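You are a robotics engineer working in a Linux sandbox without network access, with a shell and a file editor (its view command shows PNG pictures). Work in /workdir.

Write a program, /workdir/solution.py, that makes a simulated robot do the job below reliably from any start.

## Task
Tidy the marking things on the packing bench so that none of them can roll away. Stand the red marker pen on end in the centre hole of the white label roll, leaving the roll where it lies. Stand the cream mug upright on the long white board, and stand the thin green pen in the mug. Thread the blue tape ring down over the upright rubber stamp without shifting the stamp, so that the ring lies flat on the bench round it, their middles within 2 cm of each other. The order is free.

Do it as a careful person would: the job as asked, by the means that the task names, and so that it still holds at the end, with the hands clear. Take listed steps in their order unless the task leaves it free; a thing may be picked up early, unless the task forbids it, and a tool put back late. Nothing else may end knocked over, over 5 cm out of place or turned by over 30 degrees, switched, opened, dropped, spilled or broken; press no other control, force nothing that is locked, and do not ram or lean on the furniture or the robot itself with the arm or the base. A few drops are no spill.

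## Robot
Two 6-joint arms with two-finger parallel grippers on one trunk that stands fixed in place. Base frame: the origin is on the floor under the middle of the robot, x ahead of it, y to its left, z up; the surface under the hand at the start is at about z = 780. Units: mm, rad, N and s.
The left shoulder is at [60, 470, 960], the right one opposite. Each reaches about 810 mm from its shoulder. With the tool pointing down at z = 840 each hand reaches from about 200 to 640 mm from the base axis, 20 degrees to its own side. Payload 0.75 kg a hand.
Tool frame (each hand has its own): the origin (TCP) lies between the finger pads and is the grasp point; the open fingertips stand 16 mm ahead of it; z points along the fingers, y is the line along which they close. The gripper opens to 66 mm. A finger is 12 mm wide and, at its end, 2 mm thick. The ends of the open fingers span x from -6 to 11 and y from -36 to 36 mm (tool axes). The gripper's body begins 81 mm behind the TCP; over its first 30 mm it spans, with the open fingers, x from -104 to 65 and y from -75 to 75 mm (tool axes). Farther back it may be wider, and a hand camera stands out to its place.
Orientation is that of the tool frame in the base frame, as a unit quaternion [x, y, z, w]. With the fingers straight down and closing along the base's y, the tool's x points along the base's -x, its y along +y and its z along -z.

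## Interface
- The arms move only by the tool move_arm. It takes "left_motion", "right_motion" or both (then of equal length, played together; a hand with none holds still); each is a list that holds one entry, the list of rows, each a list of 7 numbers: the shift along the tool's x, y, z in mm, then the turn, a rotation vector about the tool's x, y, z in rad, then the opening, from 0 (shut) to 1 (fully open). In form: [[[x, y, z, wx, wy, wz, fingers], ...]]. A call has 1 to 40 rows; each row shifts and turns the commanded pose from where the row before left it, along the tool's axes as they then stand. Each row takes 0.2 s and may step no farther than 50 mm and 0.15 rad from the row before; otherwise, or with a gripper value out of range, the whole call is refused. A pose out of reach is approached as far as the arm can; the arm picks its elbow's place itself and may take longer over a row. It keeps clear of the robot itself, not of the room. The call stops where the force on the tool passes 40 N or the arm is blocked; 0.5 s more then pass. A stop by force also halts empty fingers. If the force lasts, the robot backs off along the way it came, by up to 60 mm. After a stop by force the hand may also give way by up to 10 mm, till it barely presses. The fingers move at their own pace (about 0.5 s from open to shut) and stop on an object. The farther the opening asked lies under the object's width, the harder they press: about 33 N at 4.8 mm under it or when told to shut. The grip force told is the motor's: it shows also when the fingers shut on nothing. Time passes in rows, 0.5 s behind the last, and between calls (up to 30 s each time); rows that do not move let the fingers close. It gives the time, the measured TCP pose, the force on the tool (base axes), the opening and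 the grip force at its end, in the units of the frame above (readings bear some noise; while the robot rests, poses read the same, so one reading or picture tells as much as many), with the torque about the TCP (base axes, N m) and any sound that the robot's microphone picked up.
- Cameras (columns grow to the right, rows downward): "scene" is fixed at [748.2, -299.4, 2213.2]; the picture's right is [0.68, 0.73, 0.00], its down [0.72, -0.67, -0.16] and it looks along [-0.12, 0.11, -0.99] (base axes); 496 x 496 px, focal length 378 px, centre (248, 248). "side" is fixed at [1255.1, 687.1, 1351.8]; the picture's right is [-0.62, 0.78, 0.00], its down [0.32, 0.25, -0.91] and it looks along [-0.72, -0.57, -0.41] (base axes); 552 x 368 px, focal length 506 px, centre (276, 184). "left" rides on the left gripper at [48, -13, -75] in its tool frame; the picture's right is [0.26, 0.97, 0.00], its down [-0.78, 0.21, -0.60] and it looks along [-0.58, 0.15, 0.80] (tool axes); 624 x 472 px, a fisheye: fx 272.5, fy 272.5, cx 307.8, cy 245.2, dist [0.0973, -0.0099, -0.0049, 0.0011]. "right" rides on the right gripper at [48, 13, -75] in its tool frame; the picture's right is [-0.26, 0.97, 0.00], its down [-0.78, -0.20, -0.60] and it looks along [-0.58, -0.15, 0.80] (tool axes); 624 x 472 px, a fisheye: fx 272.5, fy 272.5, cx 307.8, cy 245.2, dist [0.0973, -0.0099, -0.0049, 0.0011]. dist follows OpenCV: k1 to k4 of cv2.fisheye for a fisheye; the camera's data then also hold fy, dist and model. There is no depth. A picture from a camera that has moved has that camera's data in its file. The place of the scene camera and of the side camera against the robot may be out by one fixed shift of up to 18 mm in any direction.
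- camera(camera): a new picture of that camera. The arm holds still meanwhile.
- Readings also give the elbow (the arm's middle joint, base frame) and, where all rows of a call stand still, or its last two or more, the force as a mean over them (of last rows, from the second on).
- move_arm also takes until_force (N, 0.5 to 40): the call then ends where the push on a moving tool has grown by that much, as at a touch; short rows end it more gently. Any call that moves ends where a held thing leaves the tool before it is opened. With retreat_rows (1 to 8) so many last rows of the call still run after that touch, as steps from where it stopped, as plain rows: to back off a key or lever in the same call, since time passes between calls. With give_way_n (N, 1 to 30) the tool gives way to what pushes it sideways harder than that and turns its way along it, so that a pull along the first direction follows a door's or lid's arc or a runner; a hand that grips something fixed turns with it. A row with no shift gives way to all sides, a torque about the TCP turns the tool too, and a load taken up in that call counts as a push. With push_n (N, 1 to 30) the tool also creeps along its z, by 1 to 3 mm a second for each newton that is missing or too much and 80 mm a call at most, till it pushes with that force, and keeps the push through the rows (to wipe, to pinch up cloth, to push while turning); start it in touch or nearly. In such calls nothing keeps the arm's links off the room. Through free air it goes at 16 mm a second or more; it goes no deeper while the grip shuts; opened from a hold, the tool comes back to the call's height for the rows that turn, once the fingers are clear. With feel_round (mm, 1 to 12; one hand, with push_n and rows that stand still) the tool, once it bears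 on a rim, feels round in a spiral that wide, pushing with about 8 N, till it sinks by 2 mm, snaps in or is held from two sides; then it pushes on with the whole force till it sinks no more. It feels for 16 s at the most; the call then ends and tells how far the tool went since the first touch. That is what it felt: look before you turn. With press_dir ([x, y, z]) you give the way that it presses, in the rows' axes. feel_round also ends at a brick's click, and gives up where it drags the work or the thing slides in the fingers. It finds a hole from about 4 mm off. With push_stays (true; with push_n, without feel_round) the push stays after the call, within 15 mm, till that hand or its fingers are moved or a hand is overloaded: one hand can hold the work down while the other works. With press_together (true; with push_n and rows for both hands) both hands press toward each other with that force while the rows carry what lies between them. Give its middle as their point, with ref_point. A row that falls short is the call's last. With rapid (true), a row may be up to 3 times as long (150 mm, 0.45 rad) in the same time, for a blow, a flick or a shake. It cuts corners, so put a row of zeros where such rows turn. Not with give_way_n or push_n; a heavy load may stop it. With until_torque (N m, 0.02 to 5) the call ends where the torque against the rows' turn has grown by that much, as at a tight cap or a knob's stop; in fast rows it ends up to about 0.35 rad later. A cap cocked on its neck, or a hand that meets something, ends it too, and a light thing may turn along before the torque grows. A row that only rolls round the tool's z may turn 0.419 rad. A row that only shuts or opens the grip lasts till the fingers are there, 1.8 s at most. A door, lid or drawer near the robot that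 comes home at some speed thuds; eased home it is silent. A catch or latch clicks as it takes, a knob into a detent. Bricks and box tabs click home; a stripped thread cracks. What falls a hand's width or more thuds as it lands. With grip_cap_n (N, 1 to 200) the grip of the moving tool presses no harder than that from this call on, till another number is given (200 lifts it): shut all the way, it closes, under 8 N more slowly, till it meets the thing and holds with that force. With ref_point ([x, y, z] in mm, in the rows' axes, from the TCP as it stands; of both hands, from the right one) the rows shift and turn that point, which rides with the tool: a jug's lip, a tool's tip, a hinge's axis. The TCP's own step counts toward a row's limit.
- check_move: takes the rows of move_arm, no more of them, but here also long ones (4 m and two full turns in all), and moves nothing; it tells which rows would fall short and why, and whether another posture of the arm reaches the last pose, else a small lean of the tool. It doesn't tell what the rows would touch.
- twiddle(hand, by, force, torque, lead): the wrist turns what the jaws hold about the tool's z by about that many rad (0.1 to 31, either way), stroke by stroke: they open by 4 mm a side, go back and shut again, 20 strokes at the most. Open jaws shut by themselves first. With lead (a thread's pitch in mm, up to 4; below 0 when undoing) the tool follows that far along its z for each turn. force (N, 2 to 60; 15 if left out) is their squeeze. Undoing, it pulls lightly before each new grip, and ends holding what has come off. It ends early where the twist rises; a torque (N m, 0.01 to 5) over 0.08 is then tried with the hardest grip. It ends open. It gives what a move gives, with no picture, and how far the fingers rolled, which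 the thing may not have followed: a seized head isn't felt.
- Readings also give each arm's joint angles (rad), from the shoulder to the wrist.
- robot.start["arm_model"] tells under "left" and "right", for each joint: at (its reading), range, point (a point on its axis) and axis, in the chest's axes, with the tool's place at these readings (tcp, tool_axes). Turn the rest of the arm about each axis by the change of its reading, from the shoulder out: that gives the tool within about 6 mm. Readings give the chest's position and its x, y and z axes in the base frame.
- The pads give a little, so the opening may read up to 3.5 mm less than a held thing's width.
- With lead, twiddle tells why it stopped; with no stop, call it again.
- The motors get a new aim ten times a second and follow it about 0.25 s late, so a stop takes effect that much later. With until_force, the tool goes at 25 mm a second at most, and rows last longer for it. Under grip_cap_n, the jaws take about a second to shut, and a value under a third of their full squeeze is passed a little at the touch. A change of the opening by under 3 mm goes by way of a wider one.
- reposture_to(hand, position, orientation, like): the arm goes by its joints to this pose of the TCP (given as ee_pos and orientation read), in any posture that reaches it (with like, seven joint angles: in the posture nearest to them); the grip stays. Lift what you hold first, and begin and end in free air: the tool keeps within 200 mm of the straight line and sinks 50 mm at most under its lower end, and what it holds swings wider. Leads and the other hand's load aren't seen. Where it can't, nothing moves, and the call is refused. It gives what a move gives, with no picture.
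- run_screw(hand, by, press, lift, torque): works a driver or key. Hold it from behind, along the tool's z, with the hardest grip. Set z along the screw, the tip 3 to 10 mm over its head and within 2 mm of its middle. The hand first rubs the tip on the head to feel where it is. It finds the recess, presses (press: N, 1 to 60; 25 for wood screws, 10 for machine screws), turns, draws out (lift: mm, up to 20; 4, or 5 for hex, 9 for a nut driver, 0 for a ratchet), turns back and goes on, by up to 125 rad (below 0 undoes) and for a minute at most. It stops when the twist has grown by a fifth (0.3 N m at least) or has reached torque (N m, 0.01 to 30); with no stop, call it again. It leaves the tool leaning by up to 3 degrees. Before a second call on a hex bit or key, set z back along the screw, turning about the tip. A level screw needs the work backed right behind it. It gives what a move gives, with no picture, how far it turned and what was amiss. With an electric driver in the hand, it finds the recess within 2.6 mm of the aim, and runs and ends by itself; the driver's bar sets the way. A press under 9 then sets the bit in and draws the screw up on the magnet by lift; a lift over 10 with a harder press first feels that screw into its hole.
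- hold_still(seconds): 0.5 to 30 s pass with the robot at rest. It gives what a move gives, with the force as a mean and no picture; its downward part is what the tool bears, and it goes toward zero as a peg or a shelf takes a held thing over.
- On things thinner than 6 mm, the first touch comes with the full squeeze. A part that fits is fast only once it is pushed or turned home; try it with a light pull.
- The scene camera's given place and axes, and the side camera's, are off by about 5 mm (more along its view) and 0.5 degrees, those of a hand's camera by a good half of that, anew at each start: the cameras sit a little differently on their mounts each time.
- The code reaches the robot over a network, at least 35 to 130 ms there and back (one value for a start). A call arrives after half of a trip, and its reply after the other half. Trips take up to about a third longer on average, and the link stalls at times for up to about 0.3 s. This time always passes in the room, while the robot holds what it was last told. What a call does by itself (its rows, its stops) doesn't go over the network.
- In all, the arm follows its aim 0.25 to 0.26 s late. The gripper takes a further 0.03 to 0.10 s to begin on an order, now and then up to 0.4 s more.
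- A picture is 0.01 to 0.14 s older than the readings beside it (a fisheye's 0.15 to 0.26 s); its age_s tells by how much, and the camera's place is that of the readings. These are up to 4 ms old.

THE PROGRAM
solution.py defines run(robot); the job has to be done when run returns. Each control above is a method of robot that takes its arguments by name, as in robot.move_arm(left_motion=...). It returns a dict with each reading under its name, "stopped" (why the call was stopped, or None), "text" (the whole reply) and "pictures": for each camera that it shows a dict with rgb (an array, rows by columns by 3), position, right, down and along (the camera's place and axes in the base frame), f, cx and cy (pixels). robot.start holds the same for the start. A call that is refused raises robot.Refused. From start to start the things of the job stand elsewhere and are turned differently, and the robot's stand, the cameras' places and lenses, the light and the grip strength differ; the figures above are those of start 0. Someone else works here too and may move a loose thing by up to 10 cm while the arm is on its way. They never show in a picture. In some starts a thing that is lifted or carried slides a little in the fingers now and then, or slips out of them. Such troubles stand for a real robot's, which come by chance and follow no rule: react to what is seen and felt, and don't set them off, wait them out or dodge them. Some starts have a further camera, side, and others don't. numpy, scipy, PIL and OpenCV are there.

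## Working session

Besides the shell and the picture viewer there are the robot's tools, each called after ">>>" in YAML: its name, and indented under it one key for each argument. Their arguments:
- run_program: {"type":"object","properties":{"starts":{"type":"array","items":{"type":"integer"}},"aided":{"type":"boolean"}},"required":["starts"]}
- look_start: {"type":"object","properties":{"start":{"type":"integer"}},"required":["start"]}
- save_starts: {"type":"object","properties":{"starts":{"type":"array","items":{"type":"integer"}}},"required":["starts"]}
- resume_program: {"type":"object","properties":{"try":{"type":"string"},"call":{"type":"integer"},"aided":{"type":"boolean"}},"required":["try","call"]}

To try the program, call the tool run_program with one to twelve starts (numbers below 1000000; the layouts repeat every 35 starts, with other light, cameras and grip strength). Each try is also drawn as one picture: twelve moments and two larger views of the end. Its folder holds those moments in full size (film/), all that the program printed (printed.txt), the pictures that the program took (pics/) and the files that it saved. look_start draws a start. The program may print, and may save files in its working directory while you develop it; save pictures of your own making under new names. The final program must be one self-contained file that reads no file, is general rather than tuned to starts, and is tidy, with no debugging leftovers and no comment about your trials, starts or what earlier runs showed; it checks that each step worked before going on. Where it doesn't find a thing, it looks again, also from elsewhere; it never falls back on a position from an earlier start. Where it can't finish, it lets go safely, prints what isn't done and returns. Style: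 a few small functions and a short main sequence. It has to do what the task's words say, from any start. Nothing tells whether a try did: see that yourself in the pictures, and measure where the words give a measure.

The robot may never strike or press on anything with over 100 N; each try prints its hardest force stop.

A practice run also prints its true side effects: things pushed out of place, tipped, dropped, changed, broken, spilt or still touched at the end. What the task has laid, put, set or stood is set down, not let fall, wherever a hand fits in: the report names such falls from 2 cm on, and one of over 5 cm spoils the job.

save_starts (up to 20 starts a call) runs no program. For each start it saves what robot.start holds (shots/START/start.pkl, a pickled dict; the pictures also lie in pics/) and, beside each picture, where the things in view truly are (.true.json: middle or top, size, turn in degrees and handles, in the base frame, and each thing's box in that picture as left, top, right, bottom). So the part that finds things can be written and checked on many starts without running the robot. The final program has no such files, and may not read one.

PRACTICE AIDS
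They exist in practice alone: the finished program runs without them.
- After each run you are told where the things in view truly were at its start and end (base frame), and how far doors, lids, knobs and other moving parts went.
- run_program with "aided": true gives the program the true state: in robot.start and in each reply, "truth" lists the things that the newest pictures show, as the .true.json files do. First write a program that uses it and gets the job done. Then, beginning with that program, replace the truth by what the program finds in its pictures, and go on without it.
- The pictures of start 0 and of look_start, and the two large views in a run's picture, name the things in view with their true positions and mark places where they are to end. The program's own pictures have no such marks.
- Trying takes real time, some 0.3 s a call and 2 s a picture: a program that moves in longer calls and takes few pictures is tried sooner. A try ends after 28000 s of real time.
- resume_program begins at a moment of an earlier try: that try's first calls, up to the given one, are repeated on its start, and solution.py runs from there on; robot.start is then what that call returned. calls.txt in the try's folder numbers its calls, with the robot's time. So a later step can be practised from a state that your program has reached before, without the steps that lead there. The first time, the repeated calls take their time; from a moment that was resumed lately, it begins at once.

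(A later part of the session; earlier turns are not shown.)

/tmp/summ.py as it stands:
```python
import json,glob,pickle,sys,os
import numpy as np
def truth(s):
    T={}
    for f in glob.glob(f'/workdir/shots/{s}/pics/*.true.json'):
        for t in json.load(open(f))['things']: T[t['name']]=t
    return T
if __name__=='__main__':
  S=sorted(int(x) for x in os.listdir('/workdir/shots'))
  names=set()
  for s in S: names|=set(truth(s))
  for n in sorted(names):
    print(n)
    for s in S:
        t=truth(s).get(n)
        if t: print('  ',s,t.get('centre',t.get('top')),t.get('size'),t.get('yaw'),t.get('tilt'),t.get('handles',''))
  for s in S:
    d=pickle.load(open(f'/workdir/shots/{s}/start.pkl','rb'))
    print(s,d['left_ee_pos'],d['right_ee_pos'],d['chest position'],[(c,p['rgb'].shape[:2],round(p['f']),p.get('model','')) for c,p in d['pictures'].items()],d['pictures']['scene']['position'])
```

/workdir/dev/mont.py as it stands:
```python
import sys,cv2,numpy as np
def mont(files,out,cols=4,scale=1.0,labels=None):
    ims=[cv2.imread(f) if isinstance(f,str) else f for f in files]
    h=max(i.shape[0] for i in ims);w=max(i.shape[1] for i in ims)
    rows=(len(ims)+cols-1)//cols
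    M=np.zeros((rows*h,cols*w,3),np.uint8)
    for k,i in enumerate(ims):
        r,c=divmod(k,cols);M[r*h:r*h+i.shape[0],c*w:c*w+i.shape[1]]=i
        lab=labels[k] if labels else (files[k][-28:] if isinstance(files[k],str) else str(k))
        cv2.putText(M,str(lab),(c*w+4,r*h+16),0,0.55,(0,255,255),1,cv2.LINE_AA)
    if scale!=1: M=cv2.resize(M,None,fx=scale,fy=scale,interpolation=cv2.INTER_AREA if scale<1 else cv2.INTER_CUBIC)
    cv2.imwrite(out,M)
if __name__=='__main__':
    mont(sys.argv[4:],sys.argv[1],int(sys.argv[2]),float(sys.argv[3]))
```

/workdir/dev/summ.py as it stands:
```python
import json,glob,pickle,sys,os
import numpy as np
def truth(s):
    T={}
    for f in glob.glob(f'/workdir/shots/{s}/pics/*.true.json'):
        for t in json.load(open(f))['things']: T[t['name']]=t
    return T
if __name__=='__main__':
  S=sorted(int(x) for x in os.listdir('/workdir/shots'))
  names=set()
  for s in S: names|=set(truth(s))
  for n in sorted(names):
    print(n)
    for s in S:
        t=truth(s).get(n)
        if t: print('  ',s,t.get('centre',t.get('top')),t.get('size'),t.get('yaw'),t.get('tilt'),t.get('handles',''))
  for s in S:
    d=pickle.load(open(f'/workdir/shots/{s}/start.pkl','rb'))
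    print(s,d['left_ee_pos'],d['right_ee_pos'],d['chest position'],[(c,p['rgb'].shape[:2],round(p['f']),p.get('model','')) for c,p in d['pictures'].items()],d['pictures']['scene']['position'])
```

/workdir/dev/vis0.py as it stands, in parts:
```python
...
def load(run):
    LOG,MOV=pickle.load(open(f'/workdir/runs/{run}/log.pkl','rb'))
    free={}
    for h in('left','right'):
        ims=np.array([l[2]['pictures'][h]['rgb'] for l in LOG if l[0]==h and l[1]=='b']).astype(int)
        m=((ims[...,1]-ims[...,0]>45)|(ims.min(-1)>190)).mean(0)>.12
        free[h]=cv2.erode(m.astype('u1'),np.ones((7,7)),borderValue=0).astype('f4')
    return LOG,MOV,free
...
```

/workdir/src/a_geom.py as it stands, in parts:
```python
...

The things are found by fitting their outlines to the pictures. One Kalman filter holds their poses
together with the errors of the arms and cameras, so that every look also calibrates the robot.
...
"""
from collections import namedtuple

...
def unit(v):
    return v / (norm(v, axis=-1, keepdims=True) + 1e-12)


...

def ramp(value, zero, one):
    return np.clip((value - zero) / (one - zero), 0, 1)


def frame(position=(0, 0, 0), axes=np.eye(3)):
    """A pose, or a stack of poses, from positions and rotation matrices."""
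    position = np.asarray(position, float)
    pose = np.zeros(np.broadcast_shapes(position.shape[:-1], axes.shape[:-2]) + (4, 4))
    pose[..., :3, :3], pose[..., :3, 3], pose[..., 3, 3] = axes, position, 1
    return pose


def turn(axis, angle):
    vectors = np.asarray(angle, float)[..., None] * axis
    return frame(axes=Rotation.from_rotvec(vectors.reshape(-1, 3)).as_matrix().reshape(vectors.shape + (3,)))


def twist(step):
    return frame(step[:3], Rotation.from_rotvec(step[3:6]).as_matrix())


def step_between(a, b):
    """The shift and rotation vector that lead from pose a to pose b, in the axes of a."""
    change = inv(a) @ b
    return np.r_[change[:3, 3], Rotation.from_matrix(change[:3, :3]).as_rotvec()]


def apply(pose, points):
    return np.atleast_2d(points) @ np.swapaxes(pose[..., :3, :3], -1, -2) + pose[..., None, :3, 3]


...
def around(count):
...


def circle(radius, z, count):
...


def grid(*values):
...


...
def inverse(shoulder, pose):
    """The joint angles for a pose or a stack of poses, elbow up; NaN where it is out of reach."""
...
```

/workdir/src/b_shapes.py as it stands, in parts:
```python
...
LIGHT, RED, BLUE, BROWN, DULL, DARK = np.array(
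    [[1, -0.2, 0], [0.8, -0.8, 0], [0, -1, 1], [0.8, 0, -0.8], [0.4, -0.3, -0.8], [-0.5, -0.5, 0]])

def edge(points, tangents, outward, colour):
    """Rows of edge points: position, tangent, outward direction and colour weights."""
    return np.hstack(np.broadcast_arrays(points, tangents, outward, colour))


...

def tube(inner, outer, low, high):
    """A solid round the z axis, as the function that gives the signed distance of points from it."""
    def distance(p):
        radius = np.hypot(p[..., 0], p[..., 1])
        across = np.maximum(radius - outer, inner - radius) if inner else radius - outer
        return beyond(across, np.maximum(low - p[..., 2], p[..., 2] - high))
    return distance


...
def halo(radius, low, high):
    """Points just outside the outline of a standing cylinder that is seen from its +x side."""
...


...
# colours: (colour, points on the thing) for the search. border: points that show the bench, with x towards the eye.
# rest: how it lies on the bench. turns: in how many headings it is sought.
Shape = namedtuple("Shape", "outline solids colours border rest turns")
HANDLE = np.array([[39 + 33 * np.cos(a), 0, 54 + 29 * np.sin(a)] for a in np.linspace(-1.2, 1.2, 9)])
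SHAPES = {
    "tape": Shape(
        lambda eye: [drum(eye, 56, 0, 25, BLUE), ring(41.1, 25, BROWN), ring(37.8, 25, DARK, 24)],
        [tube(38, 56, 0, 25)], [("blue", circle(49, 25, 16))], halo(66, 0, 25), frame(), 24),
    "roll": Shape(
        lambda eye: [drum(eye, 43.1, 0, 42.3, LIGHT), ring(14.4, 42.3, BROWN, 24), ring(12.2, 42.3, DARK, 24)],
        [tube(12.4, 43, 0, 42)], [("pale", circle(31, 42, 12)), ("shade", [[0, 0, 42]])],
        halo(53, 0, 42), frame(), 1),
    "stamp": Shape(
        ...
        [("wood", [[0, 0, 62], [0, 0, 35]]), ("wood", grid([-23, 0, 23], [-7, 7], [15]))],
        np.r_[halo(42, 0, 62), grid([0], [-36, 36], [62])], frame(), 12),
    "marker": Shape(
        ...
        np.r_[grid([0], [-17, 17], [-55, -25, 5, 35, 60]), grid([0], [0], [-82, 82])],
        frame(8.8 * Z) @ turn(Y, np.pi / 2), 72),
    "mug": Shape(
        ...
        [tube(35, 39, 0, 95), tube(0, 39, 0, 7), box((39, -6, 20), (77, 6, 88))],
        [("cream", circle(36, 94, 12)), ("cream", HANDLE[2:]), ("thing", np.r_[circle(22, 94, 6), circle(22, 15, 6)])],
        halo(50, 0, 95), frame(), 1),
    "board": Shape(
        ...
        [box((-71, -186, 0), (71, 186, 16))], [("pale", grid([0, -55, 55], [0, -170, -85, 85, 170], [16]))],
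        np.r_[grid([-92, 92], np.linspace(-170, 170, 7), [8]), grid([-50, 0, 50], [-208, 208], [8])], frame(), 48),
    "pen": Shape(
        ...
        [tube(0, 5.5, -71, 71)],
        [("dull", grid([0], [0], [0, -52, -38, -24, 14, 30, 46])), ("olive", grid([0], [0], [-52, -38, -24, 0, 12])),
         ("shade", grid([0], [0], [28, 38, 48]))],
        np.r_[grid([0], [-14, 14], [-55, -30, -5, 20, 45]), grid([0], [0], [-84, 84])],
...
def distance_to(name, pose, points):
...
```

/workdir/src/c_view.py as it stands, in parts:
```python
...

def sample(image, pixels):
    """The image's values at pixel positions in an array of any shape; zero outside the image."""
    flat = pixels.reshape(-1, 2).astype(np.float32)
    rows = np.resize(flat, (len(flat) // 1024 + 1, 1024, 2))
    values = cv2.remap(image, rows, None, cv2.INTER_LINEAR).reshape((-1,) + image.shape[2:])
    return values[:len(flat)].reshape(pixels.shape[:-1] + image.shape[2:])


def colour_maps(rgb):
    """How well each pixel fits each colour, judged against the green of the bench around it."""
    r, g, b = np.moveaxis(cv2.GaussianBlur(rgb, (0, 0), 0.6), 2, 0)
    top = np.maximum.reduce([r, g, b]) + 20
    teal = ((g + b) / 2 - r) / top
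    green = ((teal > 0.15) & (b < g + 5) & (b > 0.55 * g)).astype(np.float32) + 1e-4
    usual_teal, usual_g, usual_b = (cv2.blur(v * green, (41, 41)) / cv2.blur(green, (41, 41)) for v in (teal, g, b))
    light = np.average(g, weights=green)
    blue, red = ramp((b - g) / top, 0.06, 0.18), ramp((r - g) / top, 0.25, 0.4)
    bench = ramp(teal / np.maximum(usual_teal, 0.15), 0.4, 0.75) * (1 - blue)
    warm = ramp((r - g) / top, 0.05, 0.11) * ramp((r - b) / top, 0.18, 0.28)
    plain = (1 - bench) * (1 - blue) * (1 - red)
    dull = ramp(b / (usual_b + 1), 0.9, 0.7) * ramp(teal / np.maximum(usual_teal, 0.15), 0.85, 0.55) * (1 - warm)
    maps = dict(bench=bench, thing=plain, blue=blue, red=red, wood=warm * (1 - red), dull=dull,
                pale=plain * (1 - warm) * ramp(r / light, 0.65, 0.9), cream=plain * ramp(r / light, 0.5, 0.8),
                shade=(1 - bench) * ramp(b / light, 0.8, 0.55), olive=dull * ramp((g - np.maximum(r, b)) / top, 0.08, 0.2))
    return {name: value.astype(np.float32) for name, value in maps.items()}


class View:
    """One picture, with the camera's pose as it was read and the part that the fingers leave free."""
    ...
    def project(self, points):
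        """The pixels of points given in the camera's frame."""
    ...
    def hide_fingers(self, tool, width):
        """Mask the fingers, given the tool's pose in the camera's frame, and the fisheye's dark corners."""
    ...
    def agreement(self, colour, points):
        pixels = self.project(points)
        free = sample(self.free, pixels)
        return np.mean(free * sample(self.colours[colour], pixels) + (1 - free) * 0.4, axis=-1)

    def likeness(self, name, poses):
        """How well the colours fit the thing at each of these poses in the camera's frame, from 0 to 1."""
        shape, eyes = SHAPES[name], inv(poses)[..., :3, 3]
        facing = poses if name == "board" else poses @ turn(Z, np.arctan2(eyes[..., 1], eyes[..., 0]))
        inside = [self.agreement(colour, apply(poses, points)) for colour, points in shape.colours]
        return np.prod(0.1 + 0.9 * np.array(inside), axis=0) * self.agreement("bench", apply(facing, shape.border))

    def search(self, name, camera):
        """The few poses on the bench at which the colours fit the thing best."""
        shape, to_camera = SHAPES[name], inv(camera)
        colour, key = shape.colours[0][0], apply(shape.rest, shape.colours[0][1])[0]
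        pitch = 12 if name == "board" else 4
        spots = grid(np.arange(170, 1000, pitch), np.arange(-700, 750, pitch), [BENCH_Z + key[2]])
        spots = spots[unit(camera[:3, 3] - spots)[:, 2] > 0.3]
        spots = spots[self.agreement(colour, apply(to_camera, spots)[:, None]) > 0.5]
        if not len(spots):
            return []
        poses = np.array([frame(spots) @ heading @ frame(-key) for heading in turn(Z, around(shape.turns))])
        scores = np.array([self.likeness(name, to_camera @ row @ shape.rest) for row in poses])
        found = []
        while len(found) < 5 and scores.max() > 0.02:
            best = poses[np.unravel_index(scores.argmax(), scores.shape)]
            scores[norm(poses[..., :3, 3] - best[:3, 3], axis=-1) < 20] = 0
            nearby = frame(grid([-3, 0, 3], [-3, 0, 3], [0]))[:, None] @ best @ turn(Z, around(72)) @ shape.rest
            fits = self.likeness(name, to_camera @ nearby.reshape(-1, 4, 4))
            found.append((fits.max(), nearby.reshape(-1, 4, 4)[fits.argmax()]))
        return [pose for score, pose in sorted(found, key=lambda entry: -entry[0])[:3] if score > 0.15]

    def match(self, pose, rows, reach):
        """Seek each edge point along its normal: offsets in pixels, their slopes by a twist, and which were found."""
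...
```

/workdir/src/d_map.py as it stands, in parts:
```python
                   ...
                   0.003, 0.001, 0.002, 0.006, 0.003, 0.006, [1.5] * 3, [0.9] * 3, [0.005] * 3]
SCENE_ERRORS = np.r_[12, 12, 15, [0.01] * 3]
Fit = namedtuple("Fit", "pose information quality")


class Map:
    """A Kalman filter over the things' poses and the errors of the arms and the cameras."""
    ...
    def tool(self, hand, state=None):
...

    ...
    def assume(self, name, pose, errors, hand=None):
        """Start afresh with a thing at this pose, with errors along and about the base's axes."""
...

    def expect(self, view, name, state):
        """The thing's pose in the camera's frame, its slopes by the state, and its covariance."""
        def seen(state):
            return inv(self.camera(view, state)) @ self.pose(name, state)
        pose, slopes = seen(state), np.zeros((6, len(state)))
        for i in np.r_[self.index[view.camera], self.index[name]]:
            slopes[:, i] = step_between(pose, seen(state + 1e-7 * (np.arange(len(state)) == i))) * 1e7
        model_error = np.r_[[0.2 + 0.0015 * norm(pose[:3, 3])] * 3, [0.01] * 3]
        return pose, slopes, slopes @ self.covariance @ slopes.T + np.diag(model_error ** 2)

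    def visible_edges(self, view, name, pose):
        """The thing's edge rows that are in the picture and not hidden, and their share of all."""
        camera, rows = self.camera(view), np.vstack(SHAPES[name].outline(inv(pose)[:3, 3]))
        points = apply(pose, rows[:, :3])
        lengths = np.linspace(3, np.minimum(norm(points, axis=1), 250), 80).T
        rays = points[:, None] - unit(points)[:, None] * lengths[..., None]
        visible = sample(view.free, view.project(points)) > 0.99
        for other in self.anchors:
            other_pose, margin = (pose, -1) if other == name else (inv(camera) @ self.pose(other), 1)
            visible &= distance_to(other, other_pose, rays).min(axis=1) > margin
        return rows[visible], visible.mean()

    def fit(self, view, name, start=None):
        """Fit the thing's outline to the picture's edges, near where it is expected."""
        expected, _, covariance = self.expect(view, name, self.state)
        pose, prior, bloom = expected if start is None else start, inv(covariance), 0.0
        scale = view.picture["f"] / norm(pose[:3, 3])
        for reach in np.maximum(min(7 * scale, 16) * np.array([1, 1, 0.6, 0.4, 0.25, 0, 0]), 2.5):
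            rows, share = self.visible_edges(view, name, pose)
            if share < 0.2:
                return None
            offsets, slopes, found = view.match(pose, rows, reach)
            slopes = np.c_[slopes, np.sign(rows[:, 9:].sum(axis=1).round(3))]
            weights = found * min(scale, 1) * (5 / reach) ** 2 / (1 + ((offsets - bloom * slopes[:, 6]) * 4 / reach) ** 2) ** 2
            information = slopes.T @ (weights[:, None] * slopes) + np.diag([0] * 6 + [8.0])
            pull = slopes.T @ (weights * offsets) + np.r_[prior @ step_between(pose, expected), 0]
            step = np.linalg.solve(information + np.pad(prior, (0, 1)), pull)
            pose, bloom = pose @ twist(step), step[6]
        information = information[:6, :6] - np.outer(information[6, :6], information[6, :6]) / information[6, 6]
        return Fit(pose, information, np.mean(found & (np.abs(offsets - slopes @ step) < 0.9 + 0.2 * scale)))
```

```bash
cd /workdir/src && python3 - <<'E'
s=open('d_map.py').read()
i=s.index('    def expect(self')
s=s[:i].replace('Fit = namedtuple("Fit", "pose information quality")\n','')+'''    def expect(self, view, name, state):
        """A thing's pose in the camera's frame (with no name, the tool's), its slopes by the state, and its covariance."""
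        def seen(state):
            return inv(self.camera(view, state)) @ (self.pose(name, state) if name else self.tool(view.camera, state))
        pose, slopes = seen(state), np.zeros((6, len(state)))
        for i in np.r_[self.index[view.camera], self.index.get(name, slice(0))]:
            slopes[:, i] = step_between(pose, seen(state + 1e-7 * (np.arange(len(state)) == i))) * 1e7
        model_error = np.r_[[0.2 + 0.0015 * norm(pose[:3, 3])] * 3, [0.008] * 3]
        return pose, slopes, slopes @ self.covariance @ slopes.T + np.diag(model_error ** 2)

    def update(self, view, name, fit):
        state = self.state
        for _ in range(2):
            pose, slopes, covariance = self.expect(view, name, state)
            gain = self.covariance @ slopes.T @ inv(np.eye(6) + fit.information @ covariance)
            miss = step_between(fit.pose, pose) + slopes @ (self.state - state)
            state = self.state + gain @ (fit.pull - fit.information @ miss)
        self.covariance -= gain @ fit.information @ slopes @ self.covariance
        self.state, self.covariance = state, (self.covariance + self.covariance.T) / 2

    def outline(self, view, name):
        """A function that gives, for a pose, the thing's edge rows that nothing hides, and their share of all."""
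        others = {other: inv(self.camera(view)) @ self.pose(other) for other in self.anchors if other != name}

        def visible_edges(pose):
            rows = np.vstack(SHAPES[name].outline(inv(pose)[:3, 3]))
            points = apply(pose, rows[:, :3])
            lengths = np.linspace(3, np.minimum(norm(points, axis=1), 200), 60).T
            rays = points[:, None] - unit(points)[:, None] * lengths[..., None]
            visible = (sample(view.free, view.project(points)) > 0.99) & (distance_to(name, pose, rays).min(axis=1) > -1)
            for other, other_pose in others.items():
                if other != "board" and norm(other_pose[:3, 3] - pose[:3, 3]) < 220:
                    visible &= distance_to(other, other_pose, rays).min(axis=1) > 1
            return rows[visible], visible.mean()
        return visible_edges

    def track(self, view, name):
        """Confirm a thing near where it is expected, and learn from it."""
        expected, _, covariance = self.expect(view, name, self.state)
        fit = view.fit(self.outline(view, name), expected, covariance)
        if not fit.good or norm_by(covariance, step_between(expected, fit.pose)) > SURPRISE:
            return False
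        self.update(view, name, fit)
        return True

    def find(self, view, name):
        """Seek a resting thing anywhere in the picture; if it has moved, start afresh with it."""
        camera, shape, fits = self.camera(view), SHAPES[name], []
        for pose in view.search(name, camera):
            trial = copy.copy(self)
            trial.state, trial.covariance, trial.anchors = self.state.copy(), self.covariance.copy(), dict(self.anchors)
            trial.assume(name, pose, ANYWHERE)
            expected, _, covariance = trial.expect(view, name, trial.state)
            fit = view.fit(self.outline(view, name), expected, covariance)
            likeness = view.likeness(name, fit.pose)
            if fit.good and likeness > 0.25:
                fits.append((likeness * fit.quality, fit, trial))
        if not fits:
            return False
        _, fit, trial = max(fits, key=lambda entry: entry[0])
        if name in self.anchors:
            expected, _, covariance = self.expect(view, name, self.state)
            alike = fit.pose @ turn(Z, around(shape.symmetry))
            start = alike[norm(alike - expected, axis=(1, 2)).argmin()]
            if norm(start[:3, 3] - expected[:3, 3]) < 60:
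                near = view.fit(self.outline(view, name), expected, covariance, start)
                if near.quality > fit.quality - 0.08 and norm_by(covariance, step_between(expected, near.pose)) < SURPRISE:
                    self.update(view, name, near)
                    return True
        self.state, self.covariance, self.anchors = trial.state, trial.covariance, trial.anchors
        self.update(view, name, fit)
        return True

    def calibrate_mount(self, view, width):
        """Learn from the fingers' outline where the hand's camera really sits."""
        expected, _, covariance = self.expect(view, None, self.state)
        fit = view.fit(lambda pose: (finger_edges(width), 1.0), expected, covariance)
        if fit.good:
            self.update(view, None, fit)


'''
s=s.replace('SCENE_ERRORS = np.r_[12, 12, 15, [0.01] * 3]\n','SCENE_ERRORS = np.r_[12, 12, 15, [0.01] * 3]\nANYWHERE = (40, 40, 0.3, 0.003, 0.003, 0.3)\nSURPRISE = 5.5\n')
open('d_map.py','w').write(s)
s=open('c_view.py').read().rstrip('\n')+'''

    def fit(self, outline, expected, covariance, start=None):
        """Fit an outline to the picture's edges, drawn towards the expected pose by its covariance."""
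        pose, prior, bloom = expected if start is None else start, inv(covariance), 0.0
        scale = self.picture["f"] / norm(pose[:3, 3])
        narrowing = [1, 1, 0.7, 0.45, 0.3, 0, 0] if start is None else [0, 0, 0]
        for reach in np.maximum(min(9 * scale, 16) * np.array(narrowing), 2.5):
            rows, share = outline(pose)
            if share < 0.2:
                return Fit(pose, None, None, 0.0, False)
            offsets, slopes, found = self.match(pose, rows, reach)
            # The seventh unknown is how far bright things bloom into dark ones.
            slopes = np.c_[slopes, np.sign(rows[:, 9:].sum(axis=1).round(3))]
            misses = offsets - bloom * slopes[:, 6]
            weights = found * min(scale, 1) * (5 / reach) ** 2 / (1 + (3 * misses / reach) ** 2) ** 2
            information = slopes.T @ (weights[:, None] * slopes) + np.diag([0] * 6 + [8.0])
            pull = slopes.T @ (weights * offsets) + np.r_[prior @ step_between(pose, expected), 0]
            step = np.linalg.solve(information + np.pad(prior, (0, 1)), pull)
            pose, bloom = pose @ twist(step), step[6]
        information = information[:6, :6] - np.outer(information[6, :6], information[6, :6]) / information[6, 6]
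        quality = np.mean(found & (np.abs(offsets - slopes @ step) < 0.9 + 0.2 * scale))
        return Fit(pose, information, prior @ step_between(expected, pose), quality, quality > 0.7 - 0.15 * share)


'''
s=s.replace('def sample(','Fit = namedtuple("Fit", "pose information pull quality good")\n\n\ndef sample(',1)
open('c_view.py','w').write(s)
s=open('a_geom.py').read()
s=s.replace('from collections','import copy\nfrom collections').replace('def ramp(','''def norm_by(covariance, v):
    return np.sqrt(v @ np.linalg.solve(covariance, v))


def ramp(''')
open('a_geom.py','w').write(s)
s=open('b_shapes.py').read()
s=s.replace('border rest turns")','border rest turns symmetry")').replace('headings it is sought.','headings it is sought. symmetry: its order about z.')
s=s.replace('frame(), 24),','frame(), 24, 72),').replace('halo(53, 0, 42), frame(), 1)','halo(53, 0, 42), frame(), 1, 72)').replace('frame(), 12)','frame(), 12, 2)').replace('/ 2), 72)','/ 2), 72, 1)').replace('halo(50, 0, 95), frame(), 1)','halo(50, 0, 95), frame(), 1, 1)').replace('frame(), 48)','frame(), 48, 2)')
s=s.replace('def tube(','''def finger_edges(width):
    """The straight edges that outline both fingers near their tips."""
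    rows = []
    for start, end, out in FINGER_LINES:
        for side in ([1, 1, 1], [1, -1, 1]):
            line = (np.linspace(start, end, 10) + Y * width / 2) * side
            rows.append(edge(line, unit(line[1] - line[0]), np.multiply(out, side), DARK))
    return np.vstack(rows)


def tube(''',1).replace('\n\n\ndef edge(','''
FINGER_LINES = [((-2.5, 0.1, 11.5), (-12, 2.7, -14), (-1, -1, 0)), ((7.6, 3.5, 12), (13.5, 12.5, -14), (1, 1, 0)),
                ((0, 0, 14.4), (6, 0, 14.6), (0, -1, 0))]


def edge(''',1)
open('b_shapes.py','w').write(s)
E
cat > /workdir/dev/lib.py <<'E'
import glob,pickle,json,sys,os,time
src=''.join(open(f).read() for f in sorted(glob.glob('/workdir/src/[a-z]_*.py')))
open('/tmp/libsrc.py','w').write(src)
exec(compile(src,'/tmp/libsrc.py','exec'))
np.set_printoptions(precision=2,suppress=True,linewidth=220)
from mont import mont
TN={'tape':'masking tape','roll':'large label roll','stamp':'rubber stamp','marker':'marker pen','mug':'mug','board':'stop board','pen':'pen'}
class FakeArm:
    def __init__(s,h,st):
        m=st['arm_model'][h];s.shoulder=np.array(m['point'][1])+[0,0,960];s.play=np.zeros(6)
        s.mount=inv(frame(np.array(m['tcp'])+[0,0,960],Rotation.from_matrix(np.array(m['tool_axes']).T).as_matrix()))@View(h,st['pictures'][h]).read_pose;s.q=None
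    def see(s,v,w=66):
        s.pose=v.read_pose@inv(s.mount);q=inverse(s.shoulder,s.pose)
        if s.q is not None: s.play=np.clip(s.play+(q-s.q)/.01,-1,1)
        s.q=q
def truthxy(t):
    p=np.array(t['centre'][:2]);a=np.radians(t['yaw'])
    if t['name']=='mug': p=p-18.5*np.array([np.cos(a),np.sin(a)])
    return p,t['yaw']
def err(M,n,T):
    if n not in M.anchors: return f'{n}:MISSING'
    if TN[n] not in T: return f'{n}:?'
    P=M.pose(n)@inv(SHAPES[n].rest);p,y=truthxy(T[TN[n]]);k=360/SHAPES[n].symmetry
    dy=(np.degrees(np.arctan2(P[1,0],P[0,0]))-y+k/2)%k-k/2
    d=P[:2,3]-p
    return f'{n}:{d[0]:.0f},{d[1]:.0f}'+(f',{dy:.0f}d' if k>10 else '')
def draw(M,v,s=1):
    im=cv2.resize(v.picture['rgb'][...,::-1].copy(),None,fx=s,fy=s,interpolation=cv2.INTER_CUBIC)
    for c in cv2.findContours(cv2.resize((v.free>.5).astype('u1'),None,fx=s,fy=s),cv2.RETR_LIST,cv2.CHAIN_APPROX_NONE)[0]: cv2.polylines(im,[c],True,(0,140,255))
    for n in M.anchors:
        T=inv(M.camera(v))@M.pose(n);rows,_=M.outline(v,n)(T)
        for p in (v.project(apply(T,rows[:,:3]))+.5)*s-.5: cv2.circle(im,(int(p[0]*16),int(p[1]*16)),12,(255,0,255),-1,cv2.LINE_AA,4)
    return im
E
cat > /workdir/dev/t_start.py <<'E'
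from lib import *
from summ import truth
ims=[]
for s in map(int,sys.argv[1:]):
    st=pickle.load(open(f'/workdir/shots/{s}/start.pkl','rb'));T=truth(s)
    arms={h:FakeArm(h,st) for h in('left','right')};M=Map(arms);t=time.time()
    for c in('scene','left','right'):
        v=View(c,st['pictures'][c])
        if c in arms:
            arms[c].see(v);M.calibrate_mount(v,66);v.hide_fingers(inv(M.camera(v))@M.tool(c),66)
        got=[n for n in SHAPES if M.find(v,n)]
        print(s,c,' '.join(('' if n in got else '~')+err(M,n,T) for n in SHAPES),M.state[M.index[c][:3]],round(time.time()-t,1))
        ims.append(draw(M,v))
mont(ims[:9],'/workdir/view/a.png',3)
E
cd /workdir/dev && python3 t_start.py 0 1 2 3 4 5
```

```text
0 scene tape:-0,9 roll:4,5 stamp:1,7,-1d marker:8,5,-1d ~mug:MISSING board:0,2,-1d ~pen:MISSING [-0.64  0.62  6.13] 3.9
0 left tape:-8,1 roll:-5,-1 stamp:-7,-0,-0d marker:-4,0,-1d ~mug:MISSING board:-7,-3,-1d pen:-5,4,-3d [ 2.48  1.54 -0.5 ] 7.3
0 right tape:-5,-3 roll:-3,-3 ~stamp:-4,-3,0d marker:-2,-1,-0d ~mug:MISSING ~board:-4,-5,-1d ~pen:-3,1,-3d [ 1.22 -1.4   0.03] 9.3
1 scene tape:-2,8 roll:-2,5 stamp:? marker:-3,3,-0d mug:-2,4,-1d board:-5,4,0d ~pen:MISSING [0.42 0.24 6.43] 3.3
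1 left ~tape:-2,-4 roll:-2,-8 ~stamp:? marker:-4,-9,0d mug:-2,-7,-1d board:-6,-7,0d ~pen:MISSING [ 0.09  0.6  -1.77] 6.9
1 right tape:-4,-4 ~roll:-3,-9 ~stamp:? ~marker:-5,-9,-0d ~mug:-3,-7,-1d ~board:-7,-8,0d ~pen:MISSING [-2.74  2.04 -5.9 ] 8.0
2 scene tape:4,-6 roll:3,-7 stamp:1,-4,11d marker:4,-8,0d ~mug:MISSING board:2,-4,0d ~pen:MISSING [0.23 2.05 3.84] 4.6
2 left ~tape:-3,-5 roll:-5,-4 stamp:-3,-4,1d marker:-6,-6,1d ~mug:MISSING board:-3,-0,1d ~pen:MISSING [2.53 3.28 2.86] 8.4
2 right tape:3,2 ~roll:1,3 stamp:2,4,1d marker:-0,1,1d ~mug:MISSING board:3,9,1d ~pen:MISSING [-2.32  3.78 -0.7 ] 11.3
3 scene tape:16,21 roll:17,17 stamp:14,20,-1d marker:20,18,-0d ~mug:MISSING board:16,15,-0d ~pen:MISSING [ 0.39  1.35 10.58] 4.7
3 left tape:6,7 ~roll:6,6 ~stamp:5,9,-0d marker:8,7,1d ~mug:MISSING board:5,7,0d pen:-23,5,0d [-0.52  0.3  -1.52] 8.1
3 right tape:4,2 ~roll:4,2 stamp:3,4,0d marker:5,3,1d ~mug:MISSING ~board:2,4,0d pen:1,4,-0d [-0.01  2.39 -1.17] 10.9
4 scene tape:3,-5 roll:5,-6 stamp:? marker:8,-7,-1d ~mug:MISSING board:4,-8,-1d ~pen:MISSING [ 2.12  3.91 16.81] 3.4
4 left tape:-6,-9 roll:-5,-14 stamp:? marker:-4,-15,-1d mug:-5,-13,-107d board:-6,-16,-1d ~pen:MISSING [ 0.85  0.51 -2.65] 6.9
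4 right ~tape:-6,-9 ~roll:-5,-14 ~stamp:? ~marker:-4,-15,-1d ~mug:-5,-13,-107d ~board:-6,-16,-1d ~pen:MISSING [ 2.25  0.13 -0.96] 7.9
5 scene tape:-7,3 roll:-3,2 stamp:-6,0,-1d marker:-2,2,-1d ~mug:MISSING board:-3,-2,-1d ~pen:MISSING [-0.16  0.62  4.81] 4.2
5 left ~tape:-3,6 roll:2,5 ~stamp:-2,4,-1d ~marker:2,6,-1d ~mug:MISSING board:2,2,-1d pen:-2,10,-4d [-3.24  3.36 -3.89] 6.3
5 right tape:-3,5 ~roll:1,4 stamp:-1,3,-1d marker:2,7,-1d ~mug:MISSING ~board:2,3,-1d pen:-1,8,-2d [1.45 1.54 0.13] 9.9
```

```bash
cd /workdir/dev && cat > t_diag.py <<'E'
from lib import *
from summ import truth
ims=[];n=sys.argv[1];cams=sys.argv[2].split(',');cols=sys.argv[3].split(',')
for s in map(int,sys.argv[4:]):
    st=pickle.load(open(f'/workdir/shots/{s}/start.pkl','rb'));T=truth(s)
    arms={h:FakeArm(h,st) for h in('left','right')};M=Map(arms)
    for c in cams:
        v=View(c,st['pictures'][c])
        if c in arms:
            arms[c].see(v);M.calibrate_mount(v,66);v.hide_fingers(inv(M.camera(v))@M.tool(c),66)
        for k in('tape','roll','marker'): M.find(v,k)
    p,y=truthxy(T[TN[n]]);off=M.pose('roll')[:2,3]-truthxy(T[TN['roll']])[0]
    P=frame([*(p+off),780])@turn(Z,np.radians(y))@SHAPES[n].rest
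    cands=v.search(n,M.camera(v))
    M.assume(n,P,ANYWHERE);e,_,S=M.expect(v,n,M.state);f=v.fit(M.outline(v,n),e,S)
    print(s,[np.round(c[:2,3]-P[:2,3]).tolist() for c in cands],'q',round(f.quality,2),'like',v.likeness(n,f.pose).round(2),[(c,round(float(v.agreement(c,apply(f.pose,q))),2)) for c,q in SHAPES[n].colours])
    uv=tuple(v.project(apply(f.pose,[0,0,45 if n=='mug' else 0]))[0]);r=50 if c=='scene' else 130
    if f.information is not None: M.update(v,n,f)
    cr=lambda im,k=1:cv2.resize(cv2.getRectSubPix(im,(r*k,r*k),((uv[0]+.5)*k-.5,(uv[1]+.5)*k-.5)),(180,180),interpolation=cv2.INTER_NEAREST if k==1 else cv2.INTER_AREA)
    ims.append(np.vstack([cr(draw(M,v,3),3)]+[cr(cv2.cvtColor((v.colours[k]*255).astype('u1'),8)) for k in cols]))
mont(ims,'/workdir/view/a.png',10)
E
python3 t_diag.py mug scene cream 0 1 2 3 4 5 6 7 9 10; cp ../view/a.png ../view/b.png;  python3 t_diag.py pen scene dull,olive,shade 0 1 2 3 4 5 6 7 9 10; python3 -c "
import cv2,numpy as np;cv2.imwrite('../view/a.png',np.vstack([cv2.imread('../view/b.png'),cv2.imread('../view/a.png')]))"
```

```text
0 [[133.0, -400.0], [117.0, -140.0], [425.0, -1101.0]] q 0.95 like 0.88 [('cream', 1.0), ('cream', 1.0), ('thing', 1.0)]
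1 [[2.0, -1.0], [70.0, -286.0], [250.0, -38.0]] q 0.99 like 0.9 [('cream', 0.98), ('cream', 1.0), ('thing', 1.0)]
2 [[132.0, -252.0], [123.0, -236.0], [341.0, -331.0]] q 0.94 like 0.74 [('cream', 0.97), ('cream', 1.0), ('thing', 1.0)]
3 [[81.0, -291.0], [209.0, -181.0], [192.0, -182.0]] q 0.98 like 0.9 [('cream', 0.98), ('cream', 1.0), ('thing', 1.0)]
4 [[476.0, -384.0], [453.0, -976.0], [456.0, -384.0]] q 0.97 like 0.79 [('cream', 0.93), ('cream', 0.94), ('thing', 1.0)]
5 [[557.0, -1053.0], [410.0, -417.0], [394.0, -408.0]] q 0.79 like 0.1 [('cream', 0.73), ('cream', 0.07), ('thing', 1.0)]
6 [[-55.0, -291.0], [-64.0, -281.0], [121.0, -38.0]] q 1.0 like 0.98 [('cream', 1.0), ('cream', 1.0), ('thing', 1.0)]
7 [[-97.0, -344.0], [-2.0, -1.0], [403.0, -600.0]] q 0.96 like 0.74 [('cream', 0.99), ('cream', 1.0), ('thing', 1.0)]
9 [[317.0, -86.0], [617.0, -1058.0], [129.0, -325.0]] q 0.96 like 0.65 [('cream', 0.96), ('cream', 0.8), ('thing', 1.0)]
10 [[-23.0, -333.0], [473.0, -582.0], [161.0, -74.0]] q 0.85 like 0.88 [('cream', 0.96), ('cream', 1.0), ('thing', 1.0)]
0 [[-119.0, 22.0], [-119.0, 4.0], [-119.0, -16.0]] q 0.7 like 0.02 [('dull', 0.28), ('olive', 0.02), ('shade', 0.56)]
1 [[-128.0, -148.0], [-128.0, -131.0], [-128.0, -173.0]] q 0.79 like 0.02 [('dull', 0.26), ('olive', 0.0), ('shade', 0.6)]
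2 [[615.0, -170.0], [616.0, -156.0], [-8.0, 511.0]] q 0.97 like 0.05 [('dull', 0.39), ('olive', 0.31), ('shade', 0.24)]
3 [[-174.0, -2.0], [117.0, 743.0]] q 0.85 like 0.02 [('dull', 0.26), ('olive', 0.14), ('shade', 0.19)]
4 [[-3.0, 5.0], [-70.0, -88.0], [-70.0, -52.0]] q 0.85 like 0.25 [('dull', 0.61), ('olive', 0.46), ('shade', 0.73)]
5 [[-103.0, -51.0], [-103.0, -23.0], [-99.0, -87.0]] q 0.76 like 0.22 [('dull', 0.55), ('olive', 0.37), ('shade', 0.85)]
6 [[-128.0, -212.0], [-128.0, -160.0], [-128.0, -192.0]] q 0.91 like 0.05 [('dull', 0.35), ('olive', 0.17), ('shade', 0.4)]
7 [[2.0, -5.0], [342.0, 243.0], [346.0, 219.0]] q 0.7 like 0.22 [('dull', 0.5), ('olive', 0.33), ('shade', 1.0)]
9 [[-61.0, -51.0], [-64.0, -34.0], [-57.0, -14.0]] q 0.76 like 0.02 [('dull', 0.24), ('olive', 0.05), ('shade', 0.32)]
10 [[176.0, 679.0], [208.0, 679.0], [144.0, 679.0]] q 0.9 like 0.13 [('dull', 0.46), ('olive', 0.27), ('shade', 0.71)]
```

View /workdir/view/a.png

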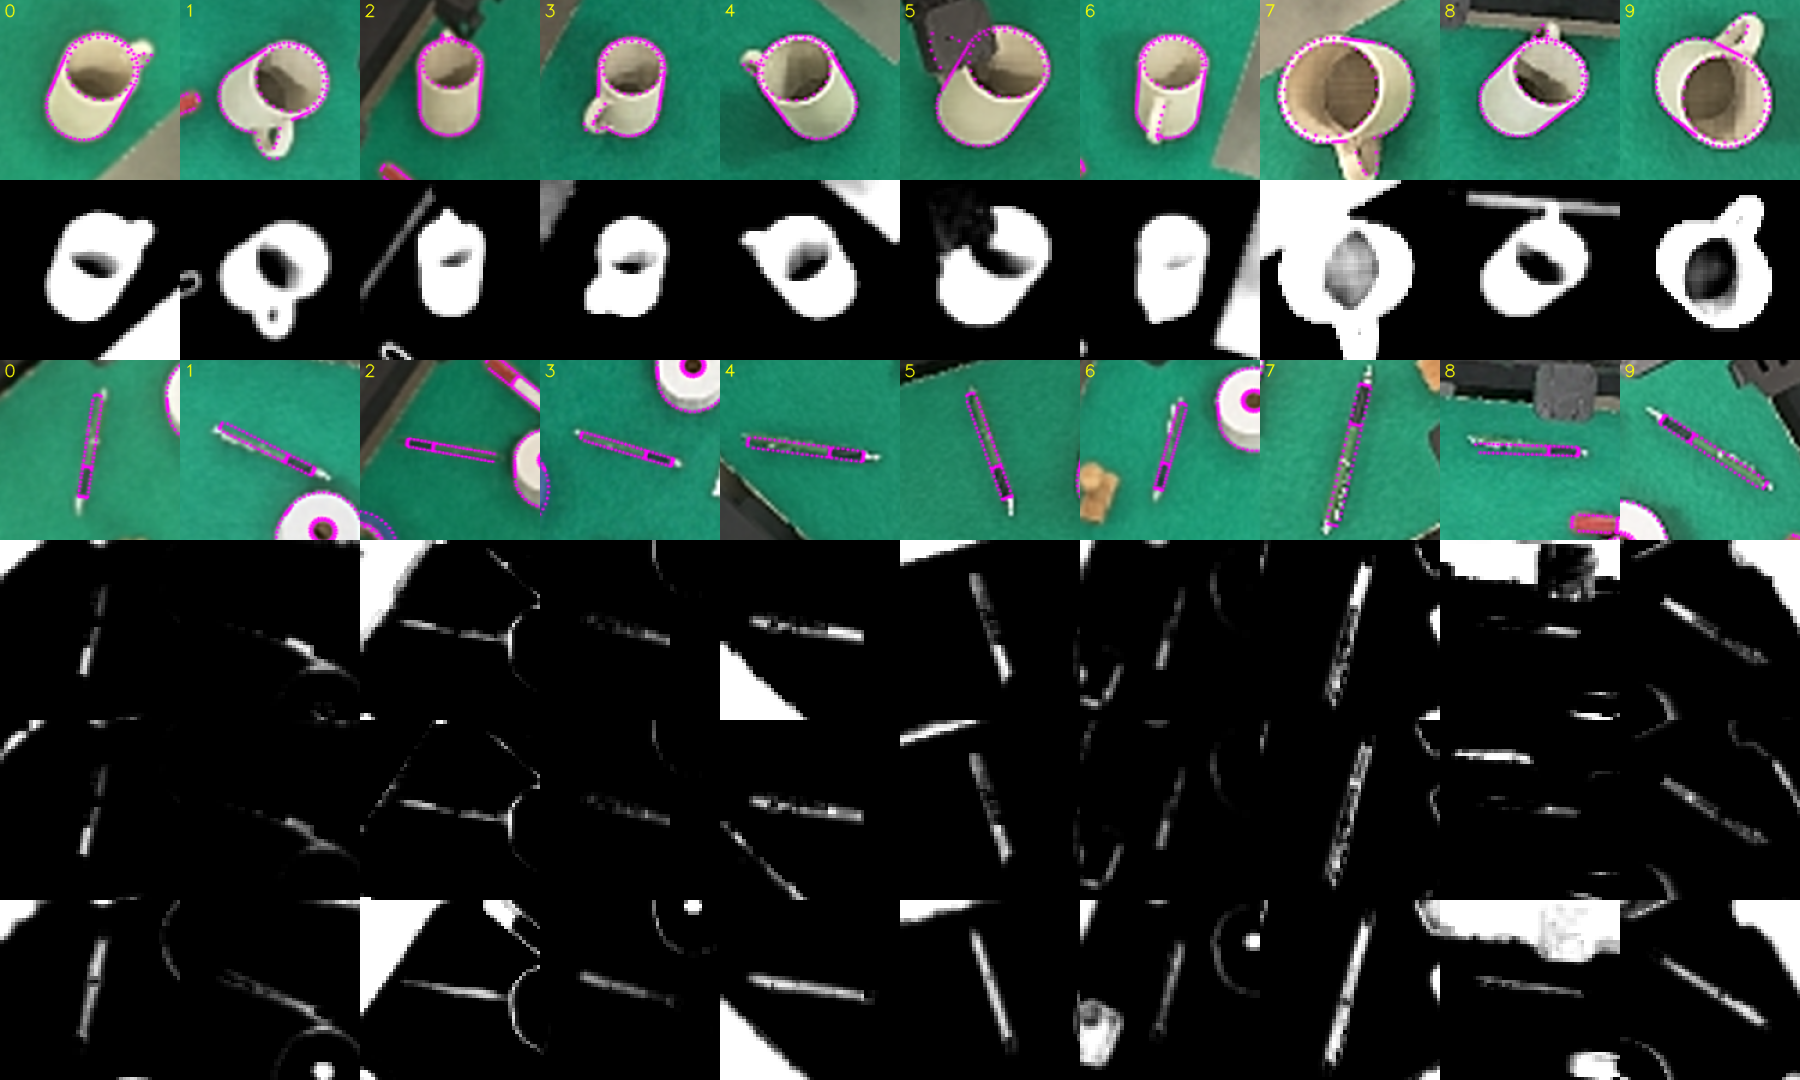

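```bash
cd /workdir/src && python3 - <<'E'
s=open('c_view.py').read()
s=s.replace('cv2.GaussianBlur(rgb, (0, 0), 0.6)','cv2.GaussianBlur(rgb, (0, 0), 0.5)')
a=s.index('    dull = ramp(b /');b=s.index('    return {name: value.astype')
s=s[:a]+'''    dull = ramp(teal / np.maximum(usual_teal, 0.15), 0.85, 0.55) * ramp(b / (usual_b + 1), 1.2, 0.95) * (1 - warm)
    maps = dict(bench=bench, thing=plain, blue=blue, red=red, wood=warm * (1 - red),
                pale=plain * (1 - warm) * ramp(r / light, 0.65, 0.9), cream=plain * ramp(r / light, 0.5, 0.8),
                shade=(1 - bench) * ramp(b / light, 0.9, 0.65), olive=dull * ramp((g - r) / top, 0.03, 0.15),
                black=dull * ramp(g / (usual_g + 1), 0.9, 0.55))
'''+s[b:]
s=s.replace('''        return np.prod(0.1 + 0.9 * np.array(inside), axis=0) * self.agreement("bench", apply(facing, shape.border))''','''        border = self.agreement("bench", apply(facing, shape.border))
        return np.prod(0.1 + 0.9 * np.array(inside), axis=0) * border ** (4 if name == "pen" else 1.5)''')
s=s.replace('(1 - free) * 0.4','(1 - free) * 0.6')
open('c_view.py','w').write(s)
s=open('b_shapes.py').read()
s=s.replace('''[("cream", circle(36, 94, 12)), ("cream", HANDLE[2:]), ("thing", np.r_[circle(22, 94, 6), circle(22, 15, 6)])],
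        halo(50, 0, 95), frame(), 1, 1)''','''[("cream", np.r_[circle(36, 94, 12), HANDLE[2:8]]), ("thing", np.r_[circle(22, 94, 4), circle(28, 10, 8)])],
        halo(50, 0, 95), frame(), 6, 1)''')
s=s.replace('''[("dull", grid([0], [0], [0, -52, -38, -24, 14, 30, 46])), ("olive", grid([0], [0], [-52, -38, -24, 0, 12])),
         ("shade", grid([0], [0], [28, 38, 48]))],''','''[("black", grid([0], [0], [38, 27, 49])), ("olive", grid([0], [0], [-55, -44, -33, -22, -2, 7, 16]))],''')
open('b_shapes.py','w').write(s)
E
cd ../dev; export OMP_NUM_THREADS=1; (python3 t_start.py 0 1 2 3 4 5 6 7 8 9 > /tmp/o1 & python3 t_start.py 10 11 12 13 14 15 16 17 18 19 >/tmp/o2; wait; cat /tmp/o1 /tmp/o2 | grep -v ' left ')
```

```text
Still running in the background as job /tmp/bash_jobs.1000/2ba5a570bf4e (pid 1553).
```

```bash
top -bn1 | head -12; cat /tmp/o1 /tmp/o2 | grep -v ' left '
```

```text
top - 22:46:31 up 40 min,  0 users,  load average: 3.78, 3.34, 1.95
Tasks: 85 total, 3 running, 82 sleep, 0 d-sleep, 0 stopped, 0 zombie
%Cpu(s): 81.4 us, 16.3 sy,  0.0 ni,  0.0 id,  0.0 wa,  0.0 hi,  0.0 si,  2.3 st 
MiB Mem :   3984.8 total,   2736.5 free,   1224.5 used,    242.1 buff/cache     
MiB Swap:      0.0 total,      0.0 free,      0.0 used.   2760.3 avail Mem 

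  PID USER      PR  NI    VIRT    RES    SHR S  %CPU  %MEM     TIME+ COMMAND
 1558 agent     20   0  858152 480824  49212 R 100.4  11.8   9:20.96 python3.13
 1557 agent     20   0  937172 561976  49028 R  95.6  13.8   9:26.19 python3.13
 1578 agent     20   0    8484   5588   3328 R   4.8   0.1   0:00.01 top
    1 root      10 -10   65296  12964  10164 S   0.0   0.3   0:08.97 process_a+
    2 root      20   0       0      0      0 S   0.0   0.0   0:00.00 kthreadd
```

```bash
kill -- -$(cat /tmp/bash_jobs.1000/2ba5a570bf4e/pid); cd /workdir/src && python3 - <<'E'
s=open('c_view.py').read()
s=s.replace('''        if not len(spots):
            return []
''','''        spots = spots[self.agreement("bench", apply(to_camera, spots[:, None] + circle(shape.berth, -key[2] / 2, 12))) > 0.45]
        if not len(spots):
            return []
''')
s=s.replace('''        scores = np.array([self.likeness(name, to_camera @ row @ shape.rest) for row in poses])
''','''        poses = np.vstack([row[self.agreement(colour, apply(to_camera @ row @ shape.rest, points)) > 0.55] for row in poses])
        scores = np.r_[self.likeness(name, to_camera @ poses @ shape.rest)] if len(poses) else np.zeros(1)
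''').replace('''        colour, key = shape.colours[0][0], apply(shape.rest, shape.colours[0][1])[0]
        pitch = 12 if name == "board" else 4
''','''        colour, points = shape.colours[0]
        key, pitch = apply(shape.rest, points)[0], 3 + shape.berth ** 2 / 2000
''').replace('poses[np.unravel_index(scores.argmax(), scores.shape)]','poses[scores.argmax()]')
open('c_view.py','w').write(s)
s=open('b_shapes.py').read()
s=s.replace('turns symmetry")','turns symmetry berth")').replace('symmetry: its order about z.','symmetry: its order about z.\n# berth: at this distance from the first of its coloured points there is mostly bench.')
s=s.replace('24, 72)','24, 72, 45)').replace('1, 72)','1, 72, 75)').replace('12, 2)','12, 2, 55)').replace('6, 1)','6, 1, 100)').replace('48, 2)','48, 2, 170)').replace('8.8 * Z) @ turn(Y, np.pi / 2), 72, 1)','8.8 * Z) @ turn(Y, np.pi / 2), 72, 1, 30)').replace('72, 1),\n}','72, 1, 18),\n}')
open('b_shapes.py','w').write(s)
E
cd ../dev; sed -i '1i import os;os.environ["OPENBLAS_NUM_THREADS"]="1"' lib.py; echo 'cv2.setNumThreads(1)' >> lib.py; timeout 200 python3 -m cProfile -s cumtime t_start.py 0 | head -40 | cut -c1-170
```

```text
(no output)
```

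```bash
cd /workdir/dev; timeout -s INT 20 python3 -u t_start.py 0 2>&1 | tail -20 | cut -c1-170
```

```text
0 scene tape:2,6 roll:6,2 stamp:3,4,-2d marker:10,2,-1d mug:8,-2,-2d board:2,-1,-1d pen:8,7,-2d [-0.81  1.59  5.42] 1.0
Traceback (most recent call last):
  File "/workdir/dev/t_start.py", line 11, in <module>
    got=[n for n in SHAPES if M.find(v,n)]
                              ~~~~~~^^^^^
  File "/tmp/libsrc.py", line 541, in find
    for pose in view.search(name, camera):
                ~~~~~~~~~~~^^^^^^^^^^^^^^
  File "/tmp/libsrc.py", line 375, in search
    scores = np.r_[self.likeness(name, to_camera @ poses @ shape.rest)] if len(poses) else np.zeros(1)
                   ~~~~~~~~~~~~~^^^^^^^^^^^^^^^^^^^^^^^^^^^^^^^^^^^^^^
  File "/tmp/libsrc.py", line 356, in likeness
    shape, eyes = SHAPES[name], inv(poses)[..., :3, 3]
                                ~~~^^^^^^^
KeyboardInterrupt
```

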